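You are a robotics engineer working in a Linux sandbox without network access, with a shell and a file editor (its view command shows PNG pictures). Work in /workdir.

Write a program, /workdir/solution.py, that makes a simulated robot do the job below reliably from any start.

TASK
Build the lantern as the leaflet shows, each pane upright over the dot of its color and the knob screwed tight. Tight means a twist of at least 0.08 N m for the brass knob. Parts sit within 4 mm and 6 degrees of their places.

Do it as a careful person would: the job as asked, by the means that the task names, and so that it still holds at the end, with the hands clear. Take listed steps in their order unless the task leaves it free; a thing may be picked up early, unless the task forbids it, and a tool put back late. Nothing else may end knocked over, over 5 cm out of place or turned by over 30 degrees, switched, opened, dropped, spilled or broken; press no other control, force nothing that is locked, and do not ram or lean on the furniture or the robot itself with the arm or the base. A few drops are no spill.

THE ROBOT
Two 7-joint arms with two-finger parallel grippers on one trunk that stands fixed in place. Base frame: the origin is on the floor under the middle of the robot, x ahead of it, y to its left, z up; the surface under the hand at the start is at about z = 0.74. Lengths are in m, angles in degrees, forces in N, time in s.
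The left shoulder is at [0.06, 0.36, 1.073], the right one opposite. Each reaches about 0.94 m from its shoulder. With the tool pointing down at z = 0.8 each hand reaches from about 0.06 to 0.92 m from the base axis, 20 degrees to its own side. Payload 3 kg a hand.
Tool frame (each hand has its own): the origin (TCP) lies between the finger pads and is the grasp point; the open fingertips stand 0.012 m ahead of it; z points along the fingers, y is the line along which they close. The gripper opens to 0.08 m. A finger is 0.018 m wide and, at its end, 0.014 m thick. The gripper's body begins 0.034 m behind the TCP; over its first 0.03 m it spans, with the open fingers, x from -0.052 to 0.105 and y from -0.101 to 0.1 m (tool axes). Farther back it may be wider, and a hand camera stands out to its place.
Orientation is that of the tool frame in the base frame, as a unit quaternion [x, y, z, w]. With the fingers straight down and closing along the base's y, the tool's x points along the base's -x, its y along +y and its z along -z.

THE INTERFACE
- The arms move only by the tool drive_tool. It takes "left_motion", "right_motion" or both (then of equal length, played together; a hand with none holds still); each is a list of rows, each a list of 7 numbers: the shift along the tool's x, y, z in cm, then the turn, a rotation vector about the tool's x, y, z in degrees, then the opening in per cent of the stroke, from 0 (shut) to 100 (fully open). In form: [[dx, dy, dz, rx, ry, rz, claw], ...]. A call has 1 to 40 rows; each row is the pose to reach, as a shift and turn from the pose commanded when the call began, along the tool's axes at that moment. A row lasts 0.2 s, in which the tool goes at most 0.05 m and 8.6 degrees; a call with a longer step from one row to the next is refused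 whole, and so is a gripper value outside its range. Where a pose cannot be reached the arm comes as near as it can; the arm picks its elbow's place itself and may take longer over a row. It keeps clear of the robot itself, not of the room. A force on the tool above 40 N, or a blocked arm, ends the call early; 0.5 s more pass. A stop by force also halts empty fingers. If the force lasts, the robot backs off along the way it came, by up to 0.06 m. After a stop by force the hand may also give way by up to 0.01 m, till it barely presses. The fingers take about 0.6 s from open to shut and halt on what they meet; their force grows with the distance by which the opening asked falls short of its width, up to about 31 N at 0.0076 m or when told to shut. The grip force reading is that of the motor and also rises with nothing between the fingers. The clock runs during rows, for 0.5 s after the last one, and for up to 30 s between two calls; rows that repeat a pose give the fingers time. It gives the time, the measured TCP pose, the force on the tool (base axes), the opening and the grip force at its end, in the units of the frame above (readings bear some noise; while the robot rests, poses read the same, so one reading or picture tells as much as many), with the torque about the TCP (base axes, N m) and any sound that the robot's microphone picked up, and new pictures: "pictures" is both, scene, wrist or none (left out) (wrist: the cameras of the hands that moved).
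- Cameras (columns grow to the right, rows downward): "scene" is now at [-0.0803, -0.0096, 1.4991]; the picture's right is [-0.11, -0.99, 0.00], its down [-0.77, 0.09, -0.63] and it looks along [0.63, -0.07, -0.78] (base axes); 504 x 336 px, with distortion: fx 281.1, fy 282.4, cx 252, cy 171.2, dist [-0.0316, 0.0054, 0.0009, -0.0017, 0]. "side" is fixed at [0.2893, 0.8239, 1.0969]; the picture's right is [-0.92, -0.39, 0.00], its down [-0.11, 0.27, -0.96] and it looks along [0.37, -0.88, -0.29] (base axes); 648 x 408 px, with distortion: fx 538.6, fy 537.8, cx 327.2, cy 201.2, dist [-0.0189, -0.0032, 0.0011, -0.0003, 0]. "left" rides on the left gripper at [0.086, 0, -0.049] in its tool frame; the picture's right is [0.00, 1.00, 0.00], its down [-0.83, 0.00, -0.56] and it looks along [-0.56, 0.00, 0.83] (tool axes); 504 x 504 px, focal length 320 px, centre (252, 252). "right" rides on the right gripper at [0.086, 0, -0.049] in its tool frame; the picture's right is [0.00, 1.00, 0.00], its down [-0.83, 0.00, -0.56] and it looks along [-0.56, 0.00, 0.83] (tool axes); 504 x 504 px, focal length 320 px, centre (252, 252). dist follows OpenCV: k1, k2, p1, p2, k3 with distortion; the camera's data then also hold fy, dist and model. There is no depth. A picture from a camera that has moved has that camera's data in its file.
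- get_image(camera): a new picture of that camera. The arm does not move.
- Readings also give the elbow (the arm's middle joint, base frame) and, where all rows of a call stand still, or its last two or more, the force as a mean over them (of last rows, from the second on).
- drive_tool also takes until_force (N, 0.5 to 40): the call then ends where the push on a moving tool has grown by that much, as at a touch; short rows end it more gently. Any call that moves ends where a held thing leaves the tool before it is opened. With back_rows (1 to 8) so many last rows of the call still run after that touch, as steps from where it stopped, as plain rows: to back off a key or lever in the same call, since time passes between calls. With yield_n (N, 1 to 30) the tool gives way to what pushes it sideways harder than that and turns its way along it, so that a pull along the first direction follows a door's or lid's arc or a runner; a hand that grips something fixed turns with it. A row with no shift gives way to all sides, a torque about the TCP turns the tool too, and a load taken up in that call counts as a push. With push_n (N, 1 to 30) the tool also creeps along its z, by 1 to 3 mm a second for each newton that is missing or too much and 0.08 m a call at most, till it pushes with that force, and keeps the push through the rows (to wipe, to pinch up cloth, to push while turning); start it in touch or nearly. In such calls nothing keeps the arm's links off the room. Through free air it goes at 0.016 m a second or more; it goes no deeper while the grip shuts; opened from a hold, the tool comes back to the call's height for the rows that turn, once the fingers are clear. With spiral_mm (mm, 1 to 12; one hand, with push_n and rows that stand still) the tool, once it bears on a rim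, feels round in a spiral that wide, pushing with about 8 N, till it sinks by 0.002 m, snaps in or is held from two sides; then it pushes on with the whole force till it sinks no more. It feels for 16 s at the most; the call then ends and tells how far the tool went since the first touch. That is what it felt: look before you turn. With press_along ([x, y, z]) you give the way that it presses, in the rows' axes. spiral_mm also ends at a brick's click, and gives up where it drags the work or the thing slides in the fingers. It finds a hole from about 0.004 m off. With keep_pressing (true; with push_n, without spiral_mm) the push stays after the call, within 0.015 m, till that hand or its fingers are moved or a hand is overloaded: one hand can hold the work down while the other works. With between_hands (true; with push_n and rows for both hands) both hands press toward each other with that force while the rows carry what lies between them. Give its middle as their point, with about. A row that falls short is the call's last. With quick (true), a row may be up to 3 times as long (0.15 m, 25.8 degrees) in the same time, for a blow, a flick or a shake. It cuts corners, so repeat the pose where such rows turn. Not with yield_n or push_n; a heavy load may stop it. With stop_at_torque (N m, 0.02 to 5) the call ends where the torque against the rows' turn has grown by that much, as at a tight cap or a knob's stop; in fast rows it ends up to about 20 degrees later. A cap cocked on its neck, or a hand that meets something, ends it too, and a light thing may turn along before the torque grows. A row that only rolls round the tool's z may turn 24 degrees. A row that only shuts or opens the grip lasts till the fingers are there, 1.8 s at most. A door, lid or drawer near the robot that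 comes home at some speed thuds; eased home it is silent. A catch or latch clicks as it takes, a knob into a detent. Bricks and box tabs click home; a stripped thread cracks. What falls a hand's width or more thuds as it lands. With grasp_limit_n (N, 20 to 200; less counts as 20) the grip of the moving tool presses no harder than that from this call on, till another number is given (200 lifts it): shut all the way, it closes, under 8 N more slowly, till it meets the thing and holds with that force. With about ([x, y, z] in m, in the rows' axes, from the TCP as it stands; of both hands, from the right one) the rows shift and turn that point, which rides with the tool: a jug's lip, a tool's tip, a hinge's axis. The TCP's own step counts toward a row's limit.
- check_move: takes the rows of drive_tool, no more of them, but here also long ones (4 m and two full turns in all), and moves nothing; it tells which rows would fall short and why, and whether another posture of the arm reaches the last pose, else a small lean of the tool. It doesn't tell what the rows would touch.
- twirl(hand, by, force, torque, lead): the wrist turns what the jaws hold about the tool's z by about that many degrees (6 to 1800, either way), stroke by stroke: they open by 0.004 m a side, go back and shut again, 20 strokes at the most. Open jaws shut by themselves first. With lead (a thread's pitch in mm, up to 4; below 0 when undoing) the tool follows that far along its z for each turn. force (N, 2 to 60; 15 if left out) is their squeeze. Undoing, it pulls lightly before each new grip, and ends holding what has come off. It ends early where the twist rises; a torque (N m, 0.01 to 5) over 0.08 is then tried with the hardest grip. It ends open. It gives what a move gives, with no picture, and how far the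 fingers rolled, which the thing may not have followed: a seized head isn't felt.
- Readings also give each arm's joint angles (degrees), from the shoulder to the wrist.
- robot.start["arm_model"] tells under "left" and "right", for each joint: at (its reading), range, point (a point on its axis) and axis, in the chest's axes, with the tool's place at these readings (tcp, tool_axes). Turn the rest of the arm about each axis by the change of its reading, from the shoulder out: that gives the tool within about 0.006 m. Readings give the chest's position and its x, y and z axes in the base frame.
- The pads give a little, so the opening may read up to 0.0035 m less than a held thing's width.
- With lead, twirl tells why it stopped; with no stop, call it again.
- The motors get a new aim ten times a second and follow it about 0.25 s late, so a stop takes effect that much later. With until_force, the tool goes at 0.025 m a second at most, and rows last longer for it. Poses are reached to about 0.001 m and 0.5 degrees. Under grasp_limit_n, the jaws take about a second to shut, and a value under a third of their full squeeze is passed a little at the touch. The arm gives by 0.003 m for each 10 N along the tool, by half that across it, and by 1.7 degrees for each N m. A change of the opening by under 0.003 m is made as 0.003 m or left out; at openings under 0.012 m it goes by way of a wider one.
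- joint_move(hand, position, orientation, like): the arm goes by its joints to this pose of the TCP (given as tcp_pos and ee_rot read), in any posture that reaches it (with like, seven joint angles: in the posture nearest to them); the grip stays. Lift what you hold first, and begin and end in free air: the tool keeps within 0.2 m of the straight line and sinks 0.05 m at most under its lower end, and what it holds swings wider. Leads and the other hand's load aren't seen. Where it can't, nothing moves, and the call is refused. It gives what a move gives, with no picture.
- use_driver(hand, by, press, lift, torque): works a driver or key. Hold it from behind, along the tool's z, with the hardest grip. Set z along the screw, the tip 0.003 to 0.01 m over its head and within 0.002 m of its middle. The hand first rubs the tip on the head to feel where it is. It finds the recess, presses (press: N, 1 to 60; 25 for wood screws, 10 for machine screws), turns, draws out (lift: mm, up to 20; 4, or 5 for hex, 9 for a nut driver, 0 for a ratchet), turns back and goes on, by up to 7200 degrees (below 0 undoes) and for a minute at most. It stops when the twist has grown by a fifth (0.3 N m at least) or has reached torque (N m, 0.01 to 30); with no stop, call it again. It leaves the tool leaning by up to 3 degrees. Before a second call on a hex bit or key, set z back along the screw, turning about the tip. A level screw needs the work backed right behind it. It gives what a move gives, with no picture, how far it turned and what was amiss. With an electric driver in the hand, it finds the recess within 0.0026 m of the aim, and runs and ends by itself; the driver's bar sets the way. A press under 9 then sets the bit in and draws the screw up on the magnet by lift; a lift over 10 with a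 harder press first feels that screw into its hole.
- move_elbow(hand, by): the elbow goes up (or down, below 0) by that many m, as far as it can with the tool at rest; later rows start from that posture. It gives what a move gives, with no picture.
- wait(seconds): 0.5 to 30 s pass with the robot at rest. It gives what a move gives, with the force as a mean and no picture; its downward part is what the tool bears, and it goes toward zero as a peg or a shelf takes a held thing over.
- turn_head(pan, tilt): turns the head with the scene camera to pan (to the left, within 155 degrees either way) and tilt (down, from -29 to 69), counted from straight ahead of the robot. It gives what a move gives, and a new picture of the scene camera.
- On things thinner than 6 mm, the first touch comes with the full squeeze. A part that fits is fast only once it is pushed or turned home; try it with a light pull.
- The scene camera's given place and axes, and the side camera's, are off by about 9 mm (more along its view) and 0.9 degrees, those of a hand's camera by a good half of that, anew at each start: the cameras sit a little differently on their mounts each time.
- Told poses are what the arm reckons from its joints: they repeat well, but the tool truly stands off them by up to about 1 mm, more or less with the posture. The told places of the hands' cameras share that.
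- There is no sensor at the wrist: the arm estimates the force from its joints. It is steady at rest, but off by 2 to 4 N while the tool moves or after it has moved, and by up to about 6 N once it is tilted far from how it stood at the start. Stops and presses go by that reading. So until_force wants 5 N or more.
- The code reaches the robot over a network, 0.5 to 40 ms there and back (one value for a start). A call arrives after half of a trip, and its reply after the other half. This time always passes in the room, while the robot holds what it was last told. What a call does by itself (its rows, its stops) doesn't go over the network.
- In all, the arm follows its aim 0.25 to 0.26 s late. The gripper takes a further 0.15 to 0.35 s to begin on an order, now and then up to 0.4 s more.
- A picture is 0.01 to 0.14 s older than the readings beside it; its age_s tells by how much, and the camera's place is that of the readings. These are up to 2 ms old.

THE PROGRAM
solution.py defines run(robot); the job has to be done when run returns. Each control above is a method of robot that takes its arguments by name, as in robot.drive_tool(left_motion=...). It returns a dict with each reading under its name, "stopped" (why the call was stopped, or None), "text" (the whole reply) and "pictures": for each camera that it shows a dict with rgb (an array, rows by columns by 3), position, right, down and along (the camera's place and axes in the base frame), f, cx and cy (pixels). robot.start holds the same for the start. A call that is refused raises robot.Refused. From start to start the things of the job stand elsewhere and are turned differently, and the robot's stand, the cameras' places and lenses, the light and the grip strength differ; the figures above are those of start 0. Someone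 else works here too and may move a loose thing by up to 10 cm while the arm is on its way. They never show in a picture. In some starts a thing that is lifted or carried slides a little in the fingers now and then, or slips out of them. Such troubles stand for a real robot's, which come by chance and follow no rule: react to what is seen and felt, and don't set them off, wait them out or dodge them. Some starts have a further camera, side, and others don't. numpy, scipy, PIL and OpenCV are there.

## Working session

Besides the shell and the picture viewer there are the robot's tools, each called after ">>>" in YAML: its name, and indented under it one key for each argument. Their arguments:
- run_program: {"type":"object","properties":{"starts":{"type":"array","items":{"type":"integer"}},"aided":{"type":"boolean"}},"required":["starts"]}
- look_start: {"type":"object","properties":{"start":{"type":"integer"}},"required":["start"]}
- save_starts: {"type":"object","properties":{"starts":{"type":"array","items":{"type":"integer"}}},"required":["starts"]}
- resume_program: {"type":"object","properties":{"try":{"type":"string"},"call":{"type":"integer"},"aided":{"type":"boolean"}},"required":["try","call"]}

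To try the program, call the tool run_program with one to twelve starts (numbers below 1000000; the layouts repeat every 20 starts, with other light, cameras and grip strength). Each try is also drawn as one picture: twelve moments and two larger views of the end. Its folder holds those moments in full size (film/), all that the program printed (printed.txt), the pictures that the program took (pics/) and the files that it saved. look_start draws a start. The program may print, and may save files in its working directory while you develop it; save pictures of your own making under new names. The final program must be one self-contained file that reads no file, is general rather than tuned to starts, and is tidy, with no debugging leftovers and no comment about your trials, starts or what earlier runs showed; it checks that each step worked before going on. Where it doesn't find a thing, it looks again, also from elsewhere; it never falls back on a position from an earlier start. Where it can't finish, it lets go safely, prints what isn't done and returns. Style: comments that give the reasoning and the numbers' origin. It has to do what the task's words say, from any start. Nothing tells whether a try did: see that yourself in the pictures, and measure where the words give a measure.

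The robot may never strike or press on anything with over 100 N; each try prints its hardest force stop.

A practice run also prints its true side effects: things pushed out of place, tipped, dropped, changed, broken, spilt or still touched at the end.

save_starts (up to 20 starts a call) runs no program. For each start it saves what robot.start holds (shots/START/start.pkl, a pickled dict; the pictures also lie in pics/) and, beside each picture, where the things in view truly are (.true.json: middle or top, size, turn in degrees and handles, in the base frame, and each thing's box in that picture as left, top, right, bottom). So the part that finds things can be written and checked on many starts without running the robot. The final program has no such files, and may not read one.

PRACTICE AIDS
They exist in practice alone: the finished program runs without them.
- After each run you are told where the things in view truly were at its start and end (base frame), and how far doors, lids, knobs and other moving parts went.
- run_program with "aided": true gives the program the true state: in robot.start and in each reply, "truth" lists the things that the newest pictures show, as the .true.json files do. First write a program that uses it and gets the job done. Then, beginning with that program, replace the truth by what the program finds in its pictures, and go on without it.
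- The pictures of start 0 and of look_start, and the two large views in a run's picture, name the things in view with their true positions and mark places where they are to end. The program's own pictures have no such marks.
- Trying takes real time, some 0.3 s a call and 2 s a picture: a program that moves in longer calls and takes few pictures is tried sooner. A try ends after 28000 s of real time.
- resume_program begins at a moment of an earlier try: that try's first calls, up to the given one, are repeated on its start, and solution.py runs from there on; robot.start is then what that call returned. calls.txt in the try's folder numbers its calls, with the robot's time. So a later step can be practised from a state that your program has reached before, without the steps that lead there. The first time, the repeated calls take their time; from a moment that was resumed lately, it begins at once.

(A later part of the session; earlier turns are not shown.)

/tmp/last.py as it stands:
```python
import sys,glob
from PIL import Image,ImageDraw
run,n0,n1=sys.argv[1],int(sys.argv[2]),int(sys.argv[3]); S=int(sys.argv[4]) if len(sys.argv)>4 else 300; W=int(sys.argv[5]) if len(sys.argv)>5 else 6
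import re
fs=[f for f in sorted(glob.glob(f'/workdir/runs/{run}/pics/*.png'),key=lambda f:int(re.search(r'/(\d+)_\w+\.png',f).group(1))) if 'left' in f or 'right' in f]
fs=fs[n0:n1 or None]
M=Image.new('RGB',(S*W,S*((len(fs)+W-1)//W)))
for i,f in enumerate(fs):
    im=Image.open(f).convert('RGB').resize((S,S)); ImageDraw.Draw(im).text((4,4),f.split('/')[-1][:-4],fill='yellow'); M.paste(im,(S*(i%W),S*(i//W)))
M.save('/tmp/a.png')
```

>>> run_program:
  starts: [220,221,222,223,224,225,226,227,228,229]

```text
start 220: the program ran to its end; ended at 850 s after 498 calls; force stops 1, the hardest at 40 N; side effects: none; picture: runs/073_start220/film.png
truly, at the start (base frame, m): lantern base middle [0.643, 0.018, 0.752], turned -62.0 degrees; brass cup middle [0.412, -0.093, 0.75], turned 155.0 degrees; battery tea light middle [0.493, 0.027, 0.763], turned -83.0 degrees; grooved post middle [0.65, 0.375, 0.807], turned -108.0 degrees; grooved post middle [0.634, 0.327, 0.807], turned 162.0 degrees; grooved post middle [0.619, 0.28, 0.807], turned -108.0 degrees; grooved post middle [0.603, 0.232, 0.807], turned 162.0 degrees; red heart pane middle [0.625, -0.19, 0.794], turned -118.0 degrees; yellow star pane middle [0.554, -0.152, 0.794], turned -118.0 degrees; green fir pane middle [0.66, -0.209, 0.794], turned -118.0 degrees; blue flower pane middle [0.589, -0.171, 0.794], turned -118.0 degrees; top frame middle [0.442, 0.209, 0.749], turned 10.0 degrees; copper roof middle [0.521, -0.434, 0.771], turned 78.0 degrees; brass knob middle [0.453, -0.338, 0.755], turned -110.0 degrees; post block middle [0.627, 0.304, 0.75], turned -108.0 degrees; pane block middle [0.607, -0.181, 0.749], turned -118.0 degrees
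truly, at the end (base frame, m): lantern base middle [0.642, 0.014, 0.752], turned -64.0 degrees; brass cup middle [0.642, 0.014, 0.768], turned 154.0 degrees; battery tea light middle [0.643, 0.014, 0.785], turned -102.0 degrees; grooved post middle [0.704, -0.008, 0.809], turned 115.0 degrees; grooved post middle [0.664, 0.075, 0.809], turned -155.0 degrees; grooved post middle [0.621, -0.047, 0.809], turned 25.0 degrees; grooved post middle [0.581, 0.036, 0.809], turned -65.0 degrees; red heart pane middle [0.601, -0.006, 0.813], turned -65.0 degrees; yellow star pane middle [0.661, -0.028, 0.813], turned -155.0 degrees; green fir pane middle [0.684, 0.033, 0.813], turned -65.0 degrees; blue flower pane middle [0.622, 0.055, 0.813], turned -155.0 degrees; top frame middle [0.642, 0.014, 0.872], turned 25.0 degrees; copper roof middle [0.642, 0.014, 0.904], turned 116.0 degrees; brass knob middle [0.642, 0.014, 0.941], turned -85.0 degrees; post block middle [0.626, 0.304, 0.75], turned -108.0 degrees
The lantern is built, and its knob is tight.

start 221: the program ran to its end; ended at 828 s after 491 calls; force stops 0; side effects: none; picture: runs/073_start221/film.png
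truly, at the start (base frame, m): lantern base middle [0.633, 0.012, 0.752], turned -179.0 degrees; brass cup middle [0.467, 0.077, 0.75], turned 97.0 degrees; battery tea light middle [0.456, -0.269, 0.763], turned -160.0 degrees; grooved post middle [0.686, 0.297, 0.807], turned -81.0 degrees; grooved post middle [0.694, 0.248, 0.807], turned -171.0 degrees; grooved post middle [0.702, 0.198, 0.807], turned -81.0 degrees; grooved post middle [0.709, 0.149, 0.807], turned -171.0 degrees; red heart pane middle [0.572, -0.154, 0.794], turned -106.0 degrees; yellow star pane middle [0.495, -0.132, 0.794], turned -106.0 degrees; green fir pane middle [0.611, -0.165, 0.794], turned -106.0 degrees; blue flower pane middle [0.534, -0.143, 0.794], turned -106.0 degrees; top frame middle [0.544, 0.387, 0.749], turned -64.0 degrees; copper roof middle [0.563, -0.415, 0.771], turned 148.0 degrees; brass knob middle [0.74, -0.222, 0.755], turned 60.0 degrees; post block middle [0.698, 0.223, 0.75], turned -81.0 degrees; pane block middle [0.553, -0.148, 0.749], turned -106.0 degrees
truly, at the end (base frame, m): lantern base middle [0.633, 0.012, 0.752], turned -179.0 degrees; brass cup middle [0.633, 0.013, 0.768], turned 83.0 degrees; battery tea light middle [0.634, 0.013, 0.785], turned -144.0 degrees; grooved post middle [0.588, -0.034, 0.809], turned 1.0 degrees; grooved post middle [0.68, -0.033, 0.809], turned 91.0 degrees; grooved post middle [0.586, 0.057, 0.809], turned -89.0 degrees; grooved post middle [0.678, 0.059, 0.809], turned -179.0 degrees; red heart pane middle [0.632, 0.058, 0.813], turned -180.0 degrees; yellow star pane middle [0.587, 0.012, 0.813], turned -89.0 degrees; green fir pane middle [0.634, -0.034, 0.813], turned -180.0 degrees; blue flower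 pane middle [0.679, 0.013, 0.813], turned -90.0 degrees; top frame middle [0.633, 0.013, 0.872], turned -89.0 degrees; copper roof middle [0.633, 0.013, 0.904], turned 180.0 degrees; brass knob middle [0.633, 0.013, 0.941], turned 74.0 degrees
The lantern is built, and its knob is tight.

start 222: the program ran to its end; ended at 962 s after 593 calls; force stops 1, the hardest at 40 N; side effects: none; picture: runs/073_start222/film.png
truly, at the start (base frame, m): lantern base middle [0.457, -0.008, 0.752], turned 41.0 degrees; brass cup middle [0.292, 0.056, 0.75], turned -4.0 degrees; battery tea light middle [0.3, -0.025, 0.763], turned -176.0 degrees; grooved post middle [0.518, 0.341, 0.807], turned -91.0 degrees; grooved post middle [0.517, 0.291, 0.807], turned 179.0 degrees; grooved post middle [0.516, 0.241, 0.807], turned -91.0 degrees; grooved post middle [0.515, 0.191, 0.807], turned 179.0 degrees; red heart pane middle [0.508, -0.314, 0.794], turned -119.0 degrees; yellow star pane middle [0.438, -0.275, 0.794], turned -119.0 degrees; green fir pane middle [0.543, -0.333, 0.794], turned -119.0 degrees; blue flower pane middle [0.473, -0.295, 0.794], turned -119.0 degrees; top frame middle [0.354, 0.339, 0.749], turned -136.0 degrees; copper roof middle [0.415, -0.541, 0.771], turned 47.0 degrees; brass knob middle [0.303, -0.168, 0.755], turned -156.0 degrees; leaflet middle [0.763, 0.066, 0.873], turned -85.0 degrees; post block middle [0.517, 0.266, 0.75], turned -91.0 degrees
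truly, at the end (base frame, m): lantern base middle [0.458, -0.009, 0.752], turned 38.0 degrees; brass cup middle [0.458, -0.009, 0.768], turned 4.0 degrees; battery tea light middle [0.458, -0.008, 0.785], turned 162.0 degrees; grooved post middle [0.466, 0.056, 0.809], turned -143.0 degrees; grooved post middle [0.522, -0.017, 0.809], turned 127.0 degrees; grooved post middle [0.393, -0.001, 0.809], turned -53.0 degrees; grooved post middle [0.45, -0.073, 0.809], turned 38.0 degrees; red heart pane middle [0.486, -0.046, 0.813], turned -142.0 degrees; yellow star pane middle [0.495, 0.019, 0.813], turned -52.0 degrees; green fir pane middle [0.43, 0.027, 0.813], turned -142.0 degrees; blue flower pane middle [0.421, -0.037, 0.813], turned -52.0 degrees; top frame middle [0.458, -0.009, 0.872], turned 127.0 degrees; copper roof middle [0.458, -0.009, 0.904], turned 128.0 degrees; brass knob middle [0.458, -0.009, 0.941], turned -148.0 degrees; pane block middle [0.49, -0.304, 0.749], turned -119.0 degrees; post block middle [0.517, 0.266, 0.75], turned -91.0 degrees
The lantern is built, and its knob is tight.

start 223: the program ran to its end; ended at 842 s after 520 calls; force stops 0; side effects: none; picture: runs/073_start223/film.png
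truly, at the start (base frame, m): lantern base middle [0.563, 0.065, 0.752], turned -27.0 degrees; brass cup middle [0.432, 0.263, 0.75], turned -53.0 degrees; battery tea light middle [0.419, 0.114, 0.763], turned -11.0 degrees; grooved post middle [0.623, 0.426, 0.807], turned -63.0 degrees; grooved post middle [0.646, 0.381, 0.807], turned -153.0 degrees; grooved post middle [0.669, 0.337, 0.807], turned -63.0 degrees; grooved post middle [0.692, 0.292, 0.807], turned -153.0 degrees; red heart pane middle [0.647, -0.117, 0.794], turned -101.0 degrees; yellow star pane middle [0.569, -0.103, 0.794], turned -101.0 degrees; green fir pane middle [0.687, -0.125, 0.794], turned -101.0 degrees; blue flower pane middle [0.608, -0.11, 0.794], turned -101.0 degrees; top frame middle [0.469, 0.448, 0.749], turned -15.0 degrees; copper roof middle [0.651, -0.338, 0.771], turned 60.0 degrees; brass knob middle [0.478, -0.377, 0.755], turned -165.0 degrees; post block middle [0.658, 0.359, 0.75], turned -63.0 degrees; pane block middle [0.628, -0.114, 0.749], turned -101.0 degrees
truly, at the end (base frame, m): lantern base middle [0.563, 0.066, 0.752], turned -27.0 degrees; brass cup middle [0.563, 0.066, 0.768], turned -66.0 degrees; battery tea light middle [0.563, 0.065, 0.785], turned -7.0 degrees; grooved post middle [0.501, 0.046, 0.81], turned -28.0 degrees; grooved post middle [0.583, 0.004, 0.809], turned 63.0 degrees; grooved post middle [0.543, 0.128, 0.81], turned -117.0 degrees; grooved post middle [0.625, 0.086, 0.809], turned 153.0 degrees; red heart pane middle [0.542, 0.025, 0.813], turned -27.0 degrees; yellow star pane middle [0.604, 0.044, 0.813], turned -118.0 degrees; green fir pane middle [0.584, 0.107, 0.813], turned -27.0 degrees; blue flower pane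 middle [0.522, 0.087, 0.813], turned -117.0 degrees; top frame middle [0.563, 0.066, 0.872], turned -117.0 degrees; copper roof middle [0.563, 0.066, 0.904], turned 64.0 degrees; brass knob middle [0.563, 0.066, 0.941], turned -117.0 degrees; post block middle [0.658, 0.359, 0.75], turned -63.0 degrees
The lantern is built, and its knob is tight.

start 224: the program ran to its end; ended at 857 s after 509 calls; force stops 0; side effects: none; picture: runs/073_start224/film.png
truly, at the start (base frame, m): lantern base middle [0.51, -0.012, 0.752], turned 136.0 degrees; brass cup middle [0.296, -0.043, 0.75], turned -25.0 degrees; battery tea light middle [0.3, 0.026, 0.763], turned 100.0 degrees; grooved post middle [0.561, 0.326, 0.807], turned -88.0 degrees; grooved post middle [0.563, 0.276, 0.807], turned -178.0 degrees; grooved post middle [0.565, 0.226, 0.807], turned -88.0 degrees; grooved post middle [0.567, 0.176, 0.807], turned -178.0 degrees; red heart pane middle [0.597, -0.251, 0.794], turned -91.0 degrees; yellow star pane middle [0.517, -0.249, 0.794], turned -91.0 degrees; green fir pane middle [0.637, -0.251, 0.794], turned -91.0 degrees; blue flower pane middle [0.557, -0.25, 0.794], turned -91.0 degrees; top frame middle [0.405, 0.36, 0.749], turned -105.0 degrees; copper roof middle [0.384, -0.272, 0.771], turned 44.0 degrees; brass knob middle [0.358, 0.078, 0.755], turned 179.0 degrees; pane block middle [0.577, -0.25, 0.749], turned -91.0 degrees; post block middle [0.564, 0.251, 0.75], turned -88.0 degrees
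truly, at the end (base frame, m): lantern base middle [0.51, -0.012, 0.752], turned 136.0 degrees; brass cup middle [0.51, -0.012, 0.768], turned -8.0 degrees; battery tea light middle [0.51, -0.013, 0.785], turned 116.0 degrees; grooved post middle [0.509, 0.053, 0.809], turned -134.0 degrees; grooved post middle [0.575, -0.011, 0.809], turned 136.0 degrees; grooved post middle [0.445, -0.013, 0.809], turned -44.0 degrees; grooved post middle [0.512, -0.077, 0.809], turned 46.0 degrees; red heart pane middle [0.542, 0.021, 0.813], turned -44.0 degrees; yellow star pane middle [0.477, 0.02, 0.813], turned -134.0 degrees; green fir pane middle [0.478, -0.045, 0.813], turned -44.0 degrees; blue flower pane middle [0.543, -0.044, 0.813], turned -134.0 degrees; top frame middle [0.51, -0.012, 0.872], turned -134.0 degrees; copper roof middle [0.51, -0.012, 0.904], turned 47.0 degrees; brass knob middle [0.51, -0.012, 0.941], turned 150.0 degrees; post block middle [0.564, 0.251, 0.75], turned -88.0 degrees; pane block middle [0.577, -0.25, 0.749], turned -91.0 degrees
The lantern is built, and its knob is tight.

start 225: the program ran to its end; ended at 841 s after 489 calls; force stops 0; side effects: none; picture: runs/073_start225/film.png
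truly, at the start (base frame, m): lantern base middle [0.655, -0.132, 0.752], turned -72.0 degrees; brass cup middle [0.641, 0.059, 0.75], turned 152.0 degrees; battery tea light middle [0.46, -0.028, 0.763], turned 149.0 degrees; grooved post middle [0.709, 0.335, 0.807], turned -93.0 degrees; grooved post middle [0.707, 0.285, 0.807], turned 177.0 degrees; grooved post middle [0.704, 0.235, 0.807], turned -93.0 degrees; grooved post middle [0.701, 0.185, 0.807], turned 177.0 degrees; red heart pane middle [0.678, -0.319, 0.794], turned -63.0 degrees; yellow star pane middle [0.607, -0.355, 0.794], turned -63.0 degrees; green fir pane middle [0.714, -0.301, 0.794], turned -63.0 degrees; blue flower pane middle [0.643, -0.337, 0.794], turned -63.0 degrees; top frame middle [0.44, 0.286, 0.749], turned -102.0 degrees; copper roof middle [0.457, -0.289, 0.771], turned -57.0 degrees; brass knob middle [0.478, -0.454, 0.755], turned 173.0 degrees; pane block middle [0.66, -0.328, 0.749], turned -63.0 degrees; post block middle [0.705, 0.26, 0.75], turned -93.0 degrees
truly, at the end (base frame, m): lantern base middle [0.655, -0.132, 0.752], turned -72.0 degrees; brass cup middle [0.655, -0.132, 0.768], turned 140.0 degrees; battery tea light middle [0.656, -0.132, 0.785], turned 122.0 degrees; grooved post middle [0.626, -0.189, 0.809], turned 17.0 degrees; grooved post middle [0.685, -0.074, 0.809], turned -163.0 degrees; grooved post middle [0.597, -0.102, 0.809], turned -73.0 degrees; grooved post middle [0.713, -0.161, 0.809], turned 107.0 degrees; red heart pane middle [0.611, -0.145, 0.813], turned -73.0 degrees; yellow star pane middle [0.669, -0.176, 0.813], turned -163.0 degrees; green fir pane middle [0.699, -0.118, 0.813], turned -73.0 degrees; blue flower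 pane middle [0.641, -0.088, 0.813], turned -163.0 degrees; top frame middle [0.655, -0.132, 0.872], turned -163.0 degrees; copper roof middle [0.655, -0.132, 0.904], turned 17.0 degrees; brass knob middle [0.655, -0.132, 0.941], turned -154.0 degrees
The lantern is built, and its knob is tight.

start 226: the program ran to its end; ended at 811 s after 492 calls; force stops 0; side effects: none; picture: runs/073_start226/film.png
truly, at the start (base frame, m): lantern base middle [0.545, 0.019, 0.752], turned -68.0 degrees; brass cup middle [0.401, 0.098, 0.75], turned -25.0 degrees; battery tea light middle [0.398, -0.05, 0.763], turned 51.0 degrees; grooved post middle [0.614, 0.365, 0.807], turned -92.0 degrees; grooved post middle [0.612, 0.315, 0.807], turned 178.0 degrees; grooved post middle [0.61, 0.265, 0.807], turned -92.0 degrees; grooved post middle [0.608, 0.215, 0.807], turned 178.0 degrees; red heart pane middle [0.624, -0.284, 0.794], turned -101.0 degrees; yellow star pane middle [0.545, -0.268, 0.794], turned -101.0 degrees; green fir pane middle [0.663, -0.291, 0.794], turned -101.0 degrees; blue flower pane middle [0.585, -0.276, 0.794], turned -101.0 degrees; top frame middle [0.458, 0.244, 0.749], turned 49.0 degrees; copper roof middle [0.407, -0.239, 0.771], turned -97.0 degrees; brass knob middle [0.59, -0.142, 0.755], turned -135.0 degrees; post block middle [0.611, 0.29, 0.75], turned -92.0 degrees; pane block middle [0.604, -0.28, 0.749], turned -101.0 degrees
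truly, at the end (base frame, m): lantern base middle [0.545, 0.019, 0.752], turned -68.0 degrees; brass cup middle [0.545, 0.019, 0.768], turned -48.0 degrees; battery tea light middle [0.545, 0.02, 0.785], turned 43.0 degrees; grooved post middle [0.519, -0.041, 0.809], turned 22.0 degrees; grooved post middle [0.605, -0.007, 0.809], turned 112.0 degrees; grooved post middle [0.485, 0.044, 0.809], turned -68.0 degrees; grooved post middle [0.57, 0.079, 0.809], turned -158.0 degrees; red heart pane middle [0.502, 0.002, 0.813], turned -68.0 degrees; yellow star pane middle [0.561, -0.024, 0.813], turned -158.0 degrees; green fir pane middle [0.588, 0.036, 0.813], turned -68.0 degrees; blue flower pane middle [0.527, 0.061, 0.813], turned -158.0 degrees; top frame middle [0.545, 0.019, 0.872], turned 22.0 degrees; copper roof middle [0.544, 0.019, 0.904], turned -68.0 degrees; brass knob middle [0.544, 0.019, 0.941], turned -157.0 degrees; post block middle [0.61, 0.29, 0.75], turned -92.0 degrees; pane block middle [0.605, -0.28, 0.749], turned -101.0 degrees
The lantern is built, and its knob is tight.

start 227: the program ran to its end; ended at 928 s after 540 calls; force stops 0; side effects: none; picture: runs/073_start227/film.png
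truly, at the start (base frame, m): lantern base middle [0.667, -0.11, 0.752], turned -5.0 degrees; brass cup middle [0.462, -0.082, 0.75], turned -144.0 degrees; battery tea light middle [0.434, -0.19, 0.763], turned -9.0 degrees; grooved post middle [0.764, 0.196, 0.807], turned -115.0 degrees; grooved post middle [0.744, 0.151, 0.807], turned 155.0 degrees; grooved post middle [0.723, 0.105, 0.807], turned -115.0 degrees; grooved post middle [0.702, 0.06, 0.807], turned 155.0 degrees; red heart pane middle [0.712, -0.38, 0.794], turned -87.0 degrees; yellow star pane middle [0.632, -0.384, 0.794], turned -87.0 degrees; green fir pane middle [0.752, -0.378, 0.794], turned -87.0 degrees; blue flower pane middle [0.672, -0.382, 0.794], turned -87.0 degrees; top frame middle [0.478, 0.212, 0.749], turned -93.0 degrees; copper roof middle [0.476, -0.534, 0.771], turned -35.0 degrees; brass knob middle [0.428, -0.367, 0.755], turned 11.0 degrees; post block middle [0.733, 0.128, 0.75], turned -115.0 degrees; pane block middle [0.692, -0.381, 0.749], turned -87.0 degrees
truly, at the end (base frame, m): lantern base middle [0.667, -0.11, 0.752], turned -5.0 degrees; brass cup middle [0.667, -0.11, 0.768], turned -179.0 degrees; battery tea light middle [0.668, -0.109, 0.785], turned -14.0 degrees; grooved post middle [0.625, -0.06, 0.809], turned -95.0 degrees; grooved post middle [0.618, -0.152, 0.809], turned -5.0 degrees; grooved post middle [0.717, -0.068, 0.809], turned 175.0 degrees; grooved post middle [0.709, -0.159, 0.809], turned 85.0 degrees; red heart pane middle [0.663, -0.155, 0.813], turned 175.0 degrees; yellow star pane middle [0.713, -0.114, 0.813], turned -94.0 degrees; green fir pane middle [0.67, -0.064, 0.813], turned 175.0 degrees; blue flower pane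 middle [0.621, -0.106, 0.813], turned -94.0 degrees; top frame middle [0.667, -0.11, 0.872], turned -95.0 degrees; copper roof middle [0.667, -0.11, 0.904], turned -4.0 degrees; brass knob middle [0.667, -0.11, 0.941], turned 37.0 degrees
The post has slipped out of the fingers, and is looked for.
The lantern is built, and its knob is tight.

start 228: the program ran to its end; ended at 892 s after 529 calls; force stops 0; side effects: none; picture: runs/073_start228/film.png
truly, at the start (base frame, m): lantern base middle [0.541, 0.1, 0.752], turned -30.0 degrees; brass cup middle [0.382, 0.178, 0.75], turned 78.0 degrees; battery tea light middle [0.348, 0.071, 0.763], turned 5.0 degrees; grooved post middle [0.616, 0.407, 0.807], turned -84.0 degrees; grooved post middle [0.621, 0.358, 0.807], turned -174.0 degrees; grooved post middle [0.626, 0.308, 0.807], turned -84.0 degrees; grooved post middle [0.631, 0.258, 0.807], turned -174.0 degrees; red heart pane middle [0.601, -0.225, 0.794], turned -88.0 degrees; yellow star pane middle [0.521, -0.227, 0.794], turned -88.0 degrees; green fir pane middle [0.641, -0.223, 0.794], turned -88.0 degrees; blue flower pane middle [0.561, -0.226, 0.794], turned -88.0 degrees; top frame middle [0.405, 0.325, 0.749], turned -45.0 degrees; copper roof middle [0.406, -0.334, 0.771], turned 21.0 degrees; brass knob middle [0.653, -0.089, 0.755], turned -96.0 degrees; pane block middle [0.581, -0.225, 0.749], turned -88.0 degrees; leaflet middle [0.814, -0.06, 0.873], turned -91.0 degrees
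truly, at the end (base frame, m): lantern base middle [0.54, 0.099, 0.752], turned -35.0 degrees; brass cup middle [0.54, 0.099, 0.768], turned 74.0 degrees; battery tea light middle [0.54, 0.098, 0.785], turned 15.0 degrees; grooved post middle [0.604, 0.11, 0.809], turned 145.0 degrees; grooved post middle [0.551, 0.035, 0.809], turned 55.0 degrees; grooved post middle [0.476, 0.088, 0.81], turned -35.0 degrees; grooved post middle [0.528, 0.163, 0.81], turned -126.0 degrees; red heart pane middle [0.514, 0.061, 0.813], turned -35.0 degrees; yellow star pane middle [0.577, 0.072, 0.813], turned -126.0 degrees; green fir pane middle [0.567, 0.136, 0.813], turned -35.0 degrees; blue flower pane middle [0.502, 0.125, 0.813], turned -125.0 degrees; top frame middle [0.54, 0.099, 0.872], turned -35.0 degrees; copper roof middle [0.54, 0.099, 0.904], turned 56.0 degrees; brass knob middle [0.54, 0.099, 0.941], turned -25.0 degrees; post block middle [0.623, 0.333, 0.75], turned -85.0 degrees; pane block middle [0.58, -0.225, 0.749], turned -89.0 degrees
The green pane has slipped out of the fingers, and is looked for.
The lantern is built, and its knob is tight.

start 229: the program ran to its end; ended at 831 s after 501 calls; force stops 0; side effects: none; picture: runs/073_start229/film.png
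truly, at the start (base frame, m): lantern base middle [0.541, 0.142, 0.752], turned -3.0 degrees; brass cup middle [0.501, 0.379, 0.75], turned 0.0 degrees; battery tea light middle [0.374, 0.06, 0.763], turned -100.0 degrees; grooved post middle [0.638, 0.469, 0.807], turned -81.0 degrees; grooved post middle [0.646, 0.42, 0.807], turned -171.0 degrees; grooved post middle [0.653, 0.37, 0.807], turned -81.0 degrees; grooved post middle [0.661, 0.321, 0.807], turned -171.0 degrees; red heart pane middle [0.6, -0.129, 0.794], turned -76.0 degrees; yellow star pane middle [0.523, -0.149, 0.794], turned -76.0 degrees; green fir pane middle [0.639, -0.119, 0.794], turned -76.0 degrees; blue flower pane middle [0.561, -0.139, 0.794], turned -76.0 degrees; top frame middle [0.373, 0.344, 0.749], turned 99.0 degrees; copper roof middle [0.343, -0.242, 0.771], turned -22.0 degrees; brass knob middle [0.453, 0.019, 0.755], turned -164.0 degrees; pane block middle [0.581, -0.134, 0.749], turned -76.0 degrees; post block middle [0.65, 0.395, 0.75], turned -81.0 degrees
truly, at the end (base frame, m): lantern base middle [0.541, 0.141, 0.752], turned -4.0 degrees; brass cup middle [0.541, 0.141, 0.768], turned -19.0 degrees; battery tea light middle [0.541, 0.141, 0.785], turned -74.0 degrees; grooved post middle [0.492, 0.099, 0.81], turned -4.0 degrees; grooved post middle [0.583, 0.092, 0.809], turned 86.0 degrees; grooved post middle [0.498, 0.191, 0.809], turned -94.0 degrees; grooved post middle [0.59, 0.184, 0.809], turned 176.0 degrees; red heart pane middle [0.538, 0.095, 0.813], turned -4.0 degrees; yellow star pane middle [0.586, 0.138, 0.813], turned -94.0 degrees; green fir pane middle [0.544, 0.187, 0.813], turned -4.0 degrees; blue flower pane middle [0.495, 0.145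, 0.813], turned -94.0 degrees; top frame middle [0.541, 0.141, 0.872], turned 86.0 degrees; copper roof middle [0.541, 0.142, 0.904], turned -5.0 degrees; brass knob middle [0.541, 0.142, 0.941], turned -139.0 degrees; post block middle [0.65, 0.395, 0.75], turned -81.0 degrees
The lantern is built, and its knob is tight.
```

```bash
cd /workdir && python - <<'E'
for run in ('073_start220','073_start222','071_start200'):
    L=[l.split() for l in open(f'runs/{run}/calls.txt')]
    out=[];t0=0;k=0
    for n,t,_,name,*r in L:
        t=float(t); d=t-t0; t0=t
        if name=='get_image': k+=1; out.append(f'[{k}@{n}]')
        elif name=='wait': pass
        elif name=='joint_move': out.append('J')
        elif name=='twirl': out.append(f'T{d:.0f}')
        else: out.append(f'{d:.1f}')
    s=' '.join(out)
    if run!='071_start200': print(run); print(s[s.index('[12@'):]); print()
E
```

```text
073_start220
[12@51] 13.1 3.9 0.9 3.7 1.3 [13@58] 1.2 [14@61] 1.0 1.5 1.5 2.0 2.7 1.5 [15@69] 1.4 [16@72] 1.3 [17@75] J 2.3 14.6 2.0 1.3 1.4 [18@83] 1.8 1.3 1.9 1.0 1.1 [19@90] 1.2 [20@93] 1.0 2.3 1.5 1.9 1.9 0.9 1.3 [21@102] 1.4 [22@105] 1.3 [23@108] J 2.3 1.2 2.5 1.5 1.3 [24@116] 1.3 4.5 0.7 2.7 [25@122] 3.2 [26@125] 3.4 2.6 0.9 [27@130] 1.3 [28@133] 1.1 2.1 1.5 2.0 4.5 2.1 0.9 1.5 [29@143] 1.6 [30@146] 1.5 [31@149] J 2.3 1.1 2.5 1.5 1.3 [32@157] 2.0 2.9 [33@161] 1.3 [34@164] 1.1 2.1 1.5 1.9 4.7 1.9 0.9 1.5 [35@174] 1.5 [36@177] 1.4 [37@180] J 2.3 1.1 2.5 1.3 1.3 [38@188] 1.7 4.5 1.9 [39@193] 1.3 [40@196] 1.1 2.1 1.5 1.9 4.6 1.8 1.6 [41@205] 1.4 [42@208] 1.7 [43@211] 1.4 [44@214] J 2.3 1.1 2.4 1.5 1.3 [45@222] 1.3 4.6 1.9 [46@227] 1.3 [47@230] 1.1 2.1 1.5 1.9 2.7 1.5 [48@238] 1.5 [49@241] 1.5 [50@244] 1.5 [51@247] J 2.6 1.1 2.2 1.5 1.4 [52@255] 1.9 4.2 3.5 [53@260] 1.3 [54@263] 1.1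 1.9 1.5 1.9 3.0 [55@270] 1.4 [56@273] 1.4 [57@276] 1.5 [58@279] 1.5 [59@282] 1.6 [60@285] 1.8 [61@288] J 2.3 4.5 1.5 2.8 1.5 1.3 [62@297] 1.4 2.9 [63@301] 1.3 [64@304] 1.2 1.7 1.5 1.9 2.9 [65@311] 1.5 [66@314] 1.7 [67@317] 1.6 [68@320] J 2.3 4.5 1.5 2.8 1.3 1.4 [69@329] 1.3 3.0 [70@333] 1.3 [71@336] 1.1 1.9 1.3 1.9 2.5 0.9 [72@344] 1.6 [73@347] 1.6 [74@350] J 2.3 4.5 1.5 3.1 1.7 1.3 [75@359] 1.4 2.3 [76@363] 1.3 [77@366] 1.0 1.7 1.6 1.9 2.3 [78@373] 1.6 [79@376] 1.6 [80@379] J 2.5 4.5 1.5 2.6 1.3 1.3 [81@388] 1.6 4.5 4.0 1.3 [82@394] 1.2 [83@397] 1.0 1.7 1.5 2.0 0.9 2.9 0.9 [84@406] 1.5 [85@409] 1.5 [86@412] 1.4 [87@415] J 2.3 2.9 1.5 1.3 [88@422] 1.7 4.4 0.9 3.9 1.1 [89@429] 1.2 [90@432] 1.0 2.2 1.5 1.9 0.9 4.1 0.9 [91@441] 1.7 [92@444] 1.6 [93@447] 1.6 [94@450] J 2.3 2.3 1.6 1.3 [95@457] 1.8 3.8 0.9 1.7 [96@463] 1.2 [97@466] 1.0 1.9 1.5 2.3 0.9 3.8 [98@474] 1.4 [99@477] 1.6 [100@480] 1.6 [101@483] J 2.3 2.3 T65 T63 T36 T13 1.1 1.3 [102@494] 4.7 1.3 0.9 0.9

073_start222
[12@47] 12.3 1.9 1.4 [13@52] 1.2 [14@55] 1.0 1.6 2.4 1.9 2.1 1.5 [15@63] 1.4 [16@66] 1.5 [17@69] J 2.3 1.3 1.7 1.5 1.3 [18@77] 1.9 1.4 4.5 4.6 0.9 1.2 [19@85] 1.2 [20@88] 1.0 2.3 1.5 2.0 1.9 1.3 [21@96] 1.5 [22@99] 1.3 [23@102] J 2.3 1.1 2.1 1.4 1.3 [24@110] 1.3 4.1 2.5 [25@115] 3.1 1.0 [26@119] 3.6 2.5 4.7 1.3 0.9 [27@126] 1.3 [28@129] 1.2 2.1 1.5 1.9 4.7 2.2 1.5 [29@138] 1.5 [30@141] 1.4 [31@144] 1.4 [32@147] J 2.3 1.1 2.0 1.4 1.3 [33@155] 2.8 3.7 4.4 [34@160] 1.3 [35@163] 1.1 2.1 1.5 1.9 2.9 1.5 [36@171] 1.6 [37@174] 1.4 [38@177] 1.3 [39@180] J 2.4 1.1 2.3 1.5 1.3 [40@188] 1.7 4.6 2.1 [41@193] 1.3 [42@196] 1.1 2.1 1.5 1.9 2.9 1.0 1.5 [43@205] 1.6 [44@208] 1.4 [45@211] J 2.3 1.1 2.4 1.4 1.3 [46@219] 1.5 2.6 [47@223] 1.3 [48@226] 1.1 2.1 1.5 2.0 2.7 1.5 [49@234] 1.7 [50@237] 1.5 [51@240] J 2.6 1.1 2.1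 1.6 1.3 [52@248] 1.8 4.2 3.1 [53@253] 1.4 [54@256] 1.2 1.7 1.5 1.9 3.5 1.0 [55@264] 1.5 [56@267] 1.6 [57@270] 1.5 [58@273] J 2.1 4.5 1.5 2.6 1.5 1.3 [59@282] 1.4 3.4 0.9 [60@287] 1.3 [61@290] 1.1 1.9 1.5 1.9 2.8 0.9 [62@298] 1.7 [63@301] 1.7 [64@304] 1.6 [65@307] 1.5 [66@310] J 2.3 4.5 1.5 2.3 1.6 1.3 [67@319] 1.4 2.5 1.0 [68@324] 1.3 [69@327] 1.1 1.9 1.5 2.0 3.5 [70@334] 1.7 [71@337] 1.5 [72@340] 1.6 [73@343] J 2.4 0.9 0.9 0.9 [74@350] 1.6 [75@353] 1.5 [76@356] 1.8 [77@359] 1.6 [78@362] 1.6 [79@365] 1.7 [80@368] J 2.1 4.6 1.5 2.4 1.7 1.3 [81@377] 1.4 3.6 [82@381] 1.3 [83@384] 1.1 1.9 1.5 2.0 3.5 0.9 0.9 [84@393] 1.7 [85@396] 1.6 [86@399] J 2.3 4.5 1.5 2.7 1.5 1.3 [87@408] 1.7 4.5 1.9 2.6 1.3 [88@415] 1.2 [89@418] 1.9 2.7 [90@422] 1.8 2.7 0.9 [91@427] 0.8 [92@430] 0.8 1.2 0.9 0.7 2.4 J 3.0 0.7 0.7 [93@441] 0.8 [94@444] 0.9 1.1 1.5 0.8 1.9 J 4.5 2.1 1.1 [95@455] 0.8 [96@458] 0.8 1.2 1.1 2.1 3.8 2.3 J 2.7 0.7 0.8 [97@470] 0.8 [98@473] 0.8 1.2 1.2 0.7 1.9 J 5.8 1.0 0.9 0.7 [99@485] 0.8 [100@488] 0.8 1.2 4.5 2.9 0.9 1.4 [101@496] 1.2 [102@499] 1.0 1.8 1.5 1.9 4.3 1.0 [103@507] 1.5 [104@510] 1.5 [105@513] J 2.3 2.8 1.3 1.3 [106@520] 1.8 4.3 0.9 2.7 1.0 1.1 [107@528] 1.2 [108@531] 1.0 2.1 1.7 1.9 4.6 0.7 1.1 [109@540] 1.6 [110@543] 1.6 [111@546] J 2.4 2.3 1.5 1.3 [112@553] 1.7 4.7 1.9 4.7 1.3 1.7 [113@561] 1.2 [114@564] 0.9 2.0 1.5 2.3 2.3 [115@571] 1.7 [116@574] 1.5 [117@577] 1.6 [118@580] J 2.2 1.7 T64 T63 T35 T13 1.2 1.3 [119@591] 4.1 0.9
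```

```bash
cd /workdir && python /tmp/last.py 073_start222 86 104 260 6 && sed -n 74,79p runs/073_start220/calls.txt && cat > solution.py <<'E'
def run(robot):
    print(robot.start["stopped"], robot.start["text"][:700])
E
```

```text
74 111.5 s wait
75 111.5 s get_image
76 112.7 s joint_move
77 115.0 s drive_tool
78 129.6 s drive_tool
79 131.6 s drive_tool
```

View /tmp/a.png

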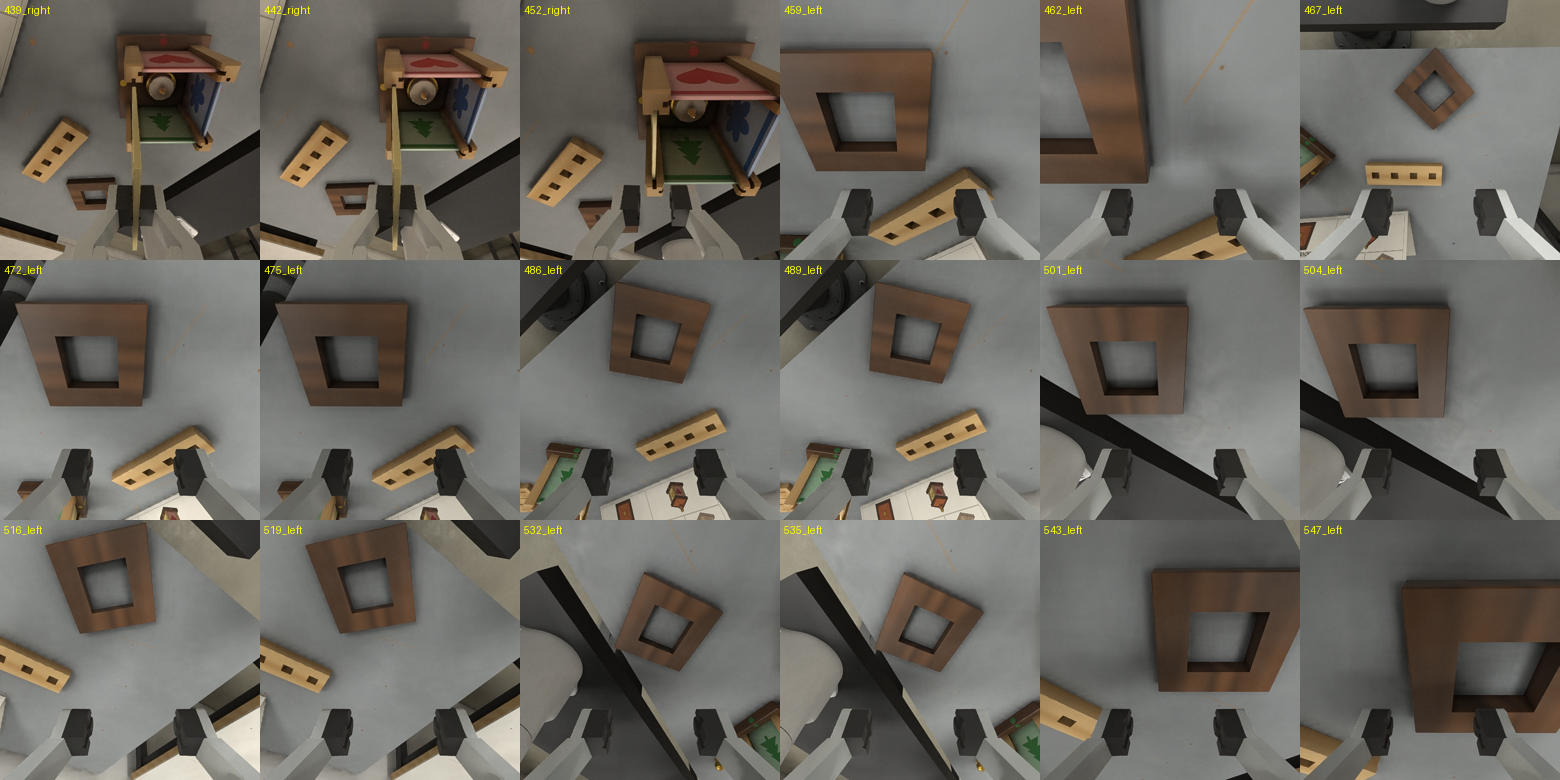

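>>> resume_program:
  try: "073_start220"
  call: 78

```text
start 220: the program ran to its end; ended at 130 s after 0 calls; force stops 1, the hardest at 40 N; side effects: lantern base is still touched; lantern cup is still touched; picture: runs/074_start220/film.png
truly, at the start (base frame, m): lantern base middle [0.643, 0.018, 0.752], turned -62.0 degrees; brass cup middle [0.412, -0.093, 0.75], turned 155.0 degrees; battery tea light middle [0.493, 0.027, 0.763], turned -83.0 degrees; grooved post middle [0.65, 0.375, 0.807], turned -108.0 degrees; grooved post middle [0.634, 0.327, 0.807], turned 162.0 degrees; grooved post middle [0.619, 0.28, 0.807], turned -108.0 degrees; grooved post middle [0.603, 0.232, 0.807], turned 162.0 degrees; red heart pane middle [0.625, -0.19, 0.794], turned -118.0 degrees; yellow star pane middle [0.554, -0.152, 0.794], turned -118.0 degrees; green fir pane middle [0.66, -0.209, 0.794], turned -118.0 degrees; blue flower pane middle [0.589, -0.171, 0.794], turned -118.0 degrees; top frame middle [0.442, 0.209, 0.749], turned 10.0 degrees; copper roof middle [0.521, -0.434, 0.771], turned 78.0 degrees; brass knob middle [0.453, -0.338, 0.755], turned -110.0 degrees; post block middle [0.627, 0.304, 0.75], turned -108.0 degrees; pane block middle [0.607, -0.181, 0.749], turned -118.0 degrees
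truly, at the end (base frame, m): lantern base middle [0.641, 0.014, 0.752], turned -65.0 degrees; brass cup middle [0.642, 0.013, 0.768], turned 154.0 degrees; battery tea light middle [0.493, 0.027, 0.763], turned -83.0 degrees; grooved post middle [0.65, 0.375, 0.807], turned -108.0 degrees; grooved post middle [0.634, 0.327, 0.807], turned 162.0 degrees; grooved post middle [0.619, 0.28, 0.807], turned -108.0 degrees; grooved post middle [0.603, 0.232, 0.807], turned 162.0 degrees; red heart pane middle [0.625, -0.19, 0.794], turned -118.0 degrees; yellow star pane middle [0.554, -0.152, 0.794], turned -118.0 degrees; green fir pane middle [0.66, -0.209, 0.794], turned -118.0 degrees; blue flower pane middle [0.589, -0.171, 0.794], turned -118.0 degrees; top frame middle [0.442, 0.209, 0.749], turned 10.0 degrees; copper roof middle [0.521, -0.434, 0.771], turned 78.0 degrees; brass knob middle [0.453, -0.338, 0.755], turned -110.0 degrees; pane block middle [0.607, -0.181, 0.749], turned -118.0 degrees; leaflet middle [0.879, -0.038, 0.873], turned -96.0 degrees
stopped in row 3 (right hand): the force on the tool passed its limit at 40 N (the readings are from after the stop); the commanded pose is now the measured one t: 129.6
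left_tcp_pos: [0.421, 0.4183, 1.1197]
left_ee_rot: [0.002, 1.0, -0.002, -0.001]
left_contact_force: [-1.7, 0.7, 1.2]
left_mean force: [-1.24, 0.58, 1.55]
left_ft_torque: [-0.23, -0.17, -0.07]
left_grip_width: 0.0799
left_gripper_force: 0.1
left_joint angles: [-12.0, -34.6, 2.4, 144.4, 1.6, 70.2, -10.8]
left_elbow: [-0.0481, 0.3331, 1.3801]
right_tcp_pos: [0.6421, 0.0136, 0.7768]
right_ee_rot: [-0.599, 0.801, 0.003, 0.006]
right_contact_force: [-2.4, 0.3, -0.1]
right_mean force: [-1.53, -0.25, 7.92]
right_ft_torque: [-0.05, 0.08, -0.01]
right_grip_width: 0.0463
right_gripper_force: 44.2
right_joint angles: [18.5, 49.7, 16.3, 91.1, -18.2, 41.2, -30.6]
right_elbow: [0.33, -0.245, 1.216
```

>>> resume_program:
  try: "073_start222"
  call: 425

```text
start 222: the program ran to its end; ended at 572 s after 0 calls; force stops 1, the hardest at 40 N; side effects: none; picture: runs/075_start222/film.png
truly, at the start (base frame, m): lantern base middle [0.457, -0.008, 0.752], turned 41.0 degrees; brass cup middle [0.292, 0.056, 0.75], turned -4.0 degrees; battery tea light middle [0.3, -0.025, 0.763], turned -176.0 degrees; grooved post middle [0.518, 0.341, 0.807], turned -91.0 degrees; grooved post middle [0.517, 0.291, 0.807], turned 179.0 degrees; grooved post middle [0.516, 0.241, 0.807], turned -91.0 degrees; grooved post middle [0.515, 0.191, 0.807], turned 179.0 degrees; red heart pane middle [0.508, -0.314, 0.794], turned -119.0 degrees; yellow star pane middle [0.438, -0.275, 0.794], turned -119.0 degrees; green fir pane middle [0.543, -0.333, 0.794], turned -119.0 degrees; blue flower pane middle [0.473, -0.295, 0.794], turned -119.0 degrees; top frame middle [0.354, 0.339, 0.749], turned -136.0 degrees; copper roof middle [0.415, -0.541, 0.771], turned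 47.0 degrees; brass knob middle [0.303, -0.168, 0.755], turned -156.0 degrees; leaflet middle [0.763, 0.066, 0.873], turned -85.0 degrees; post block middle [0.517, 0.266, 0.75], turned -91.0 degrees
truly, at the end (base frame, m): lantern base middle [0.458, -0.009, 0.752], turned 41.0 degrees; brass cup middle [0.458, -0.009, 0.768], turned 7.0 degrees; battery tea light middle [0.458, -0.008, 0.785], turned 165.0 degrees; grooved post middle [0.462, 0.056, 0.809], turned -139.0 degrees; grooved post middle [0.523, -0.014, 0.809], turned 131.0 degrees; grooved post middle [0.393, -0.004, 0.809], turned -49.0 degrees; grooved post middle [0.454, -0.074, 0.809], turned 41.0 degrees; red heart pane middle [0.488, -0.044, 0.813], turned -139.0 degrees; yellow star pane middle [0.494, 0.021, 0.813], turned -49.0 degrees; green fir pane middle [0.428, 0.026, 0.813], turned -139.0 degrees; blue flower pane middle [0.424, -0.04, 0.813], turned -49.0 degrees; top frame middle [0.3, 0.347, 0.749], turned -136.0 degrees; copper roof middle [0.415, -0.541, 0.771], turned 47.0 degrees; brass knob middle [0.303, -0.168, 0.755], turned -156.0 degrees; post block middle [0.517, 0.266, 0.75], turned -91.0 degrees; pane block middle [0.49, -0.304, 0.749], turned -119.0 degrees
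None t: 572.0
left_tcp_pos: [0.3354, 0.3802, 0.8894]
left_ee_rot: [0.392, 0.92, 0.0, 0.001]
left_contact_force: [0.9, -1.5, 0.6]
left_ft_torque: [0.1, 0.17, 0.01]
left_grip_width: 0.047
left_gripper_force: 0.1
left_joint angles: [41.2, -43.8, -63.4, 173.7, -58.0, 46.7, -12.6]
left_elbow: [-0.0361, 0.5421, 1.327]
left hand out of reach, approached as far as the arm can: row 2 (row 2: the arm would meet the robot's body; short by 0.011 m and 0.0 degrees)
right_tcp_pos: [0.4199, -0.421, 1.1198]
right_ee_rot: [0.003, 1.0, -0.003, 0.0]
right_contact_force: [2.0, -0.9, 2.0]
right_ft_torque: [0.1, 0.24, 0.06]
right_grip_width: 0.0191
right_gripper_force: 0.1
right_joint angles: [-4.9, -34.9, -3.9, 144.6
```

```bash
cd /workdir && cat > solution.py <<'E'
def run(robot):
    print(robot.start["stopped"], robot.start["right_tcp_pos"], robot.start["right_contact_force"])
E
sed -n 342,348p runs/073_start222/calls.txt; python /tmp/last.py 073_start222 72 84 330 4
```

```text
342 463.2 s wait
343 463.2 s get_image
344 464.7 s joint_move
345 467.1 s drive_tool
346 468.0 s drive_tool
347 468.9 s drive_tool
348 469.8 s drive_tool
```

>>> resume_program:
  try: "073_start222"
  call: 345

```text
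start 222: the program ran to its end; ended at 467 s after 0 calls; force stops 1, the hardest at 40 N; side effects: lantern flower is still touched; picture: runs/076_start222/film.png
truly, at the start (base frame, m): lantern base middle [0.457, -0.008, 0.752], turned 41.0 degrees; brass cup middle [0.292, 0.056, 0.75], turned -4.0 degrees; battery tea light middle [0.3, -0.025, 0.763], turned -176.0 degrees; grooved post middle [0.518, 0.341, 0.807], turned -91.0 degrees; grooved post middle [0.517, 0.291, 0.807], turned 179.0 degrees; grooved post middle [0.516, 0.241, 0.807], turned -91.0 degrees; grooved post middle [0.515, 0.191, 0.807], turned 179.0 degrees; red heart pane middle [0.508, -0.314, 0.794], turned -119.0 degrees; yellow star pane middle [0.438, -0.275, 0.794], turned -119.0 degrees; green fir pane middle [0.543, -0.333, 0.794], turned -119.0 degrees; blue flower pane middle [0.473, -0.295, 0.794], turned -119.0 degrees; top frame middle [0.354, 0.339, 0.749], turned -136.0 degrees; copper roof middle [0.415, -0.541, 0.771], turned 47.0 degrees; brass knob middle [0.303, -0.168, 0.755], turned -156.0 degrees; leaflet middle [0.763, 0.066, 0.873], turned -85.0 degrees; post block middle [0.517, 0.266, 0.75], turned -91.0 degrees
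truly, at the end (base frame, m): lantern base middle [0.458, -0.009, 0.752], turned 41.0 degrees; brass cup middle [0.458, -0.009, 0.768], turned 7.0 degrees; battery tea light middle [0.458, -0.008, 0.785], turned 165.0 degrees; grooved post middle [0.463, 0.056, 0.809], turned -139.0 degrees; grooved post middle [0.523, -0.013, 0.809], turned 131.0 degrees; grooved post middle [0.393, -0.004, 0.809], turned -49.0 degrees; grooved post middle [0.454, -0.074, 0.809], turned 41.0 degrees; red heart pane middle [0.488, -0.044, 0.813], turned -139.0 degrees; yellow star pane middle [0.438, -0.275, 0.794], turned -119.0 degrees; green fir pane middle [0.428, 0.026, 0.813], turned -139.0 degrees; blue flower pane middle [0.424, -0.039, 0.92], turned -49.0 degrees; top frame middle [0.354, 0.339, 0.749], turned -136.0 degrees; copper roof middle [0.415, -0.541, 0.771], turned 47.0 degrees; brass knob middle [0.303, -0.168, 0.755], turned -156.0 degrees; pane block middle [0.491, -0.304, 0.749], turned -119.0 degrees; leaflet middle [0.763, 0.066, 0.873], turned -85.0 degrees
stopped in row 9 (right hand): the force on the tool changed by as much as was asked; the commanded pose now lies on the row's line, as far along as the tool got [0.4241, -0.0399, 0.9626] [1.3, -0.1, 0.8]
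```

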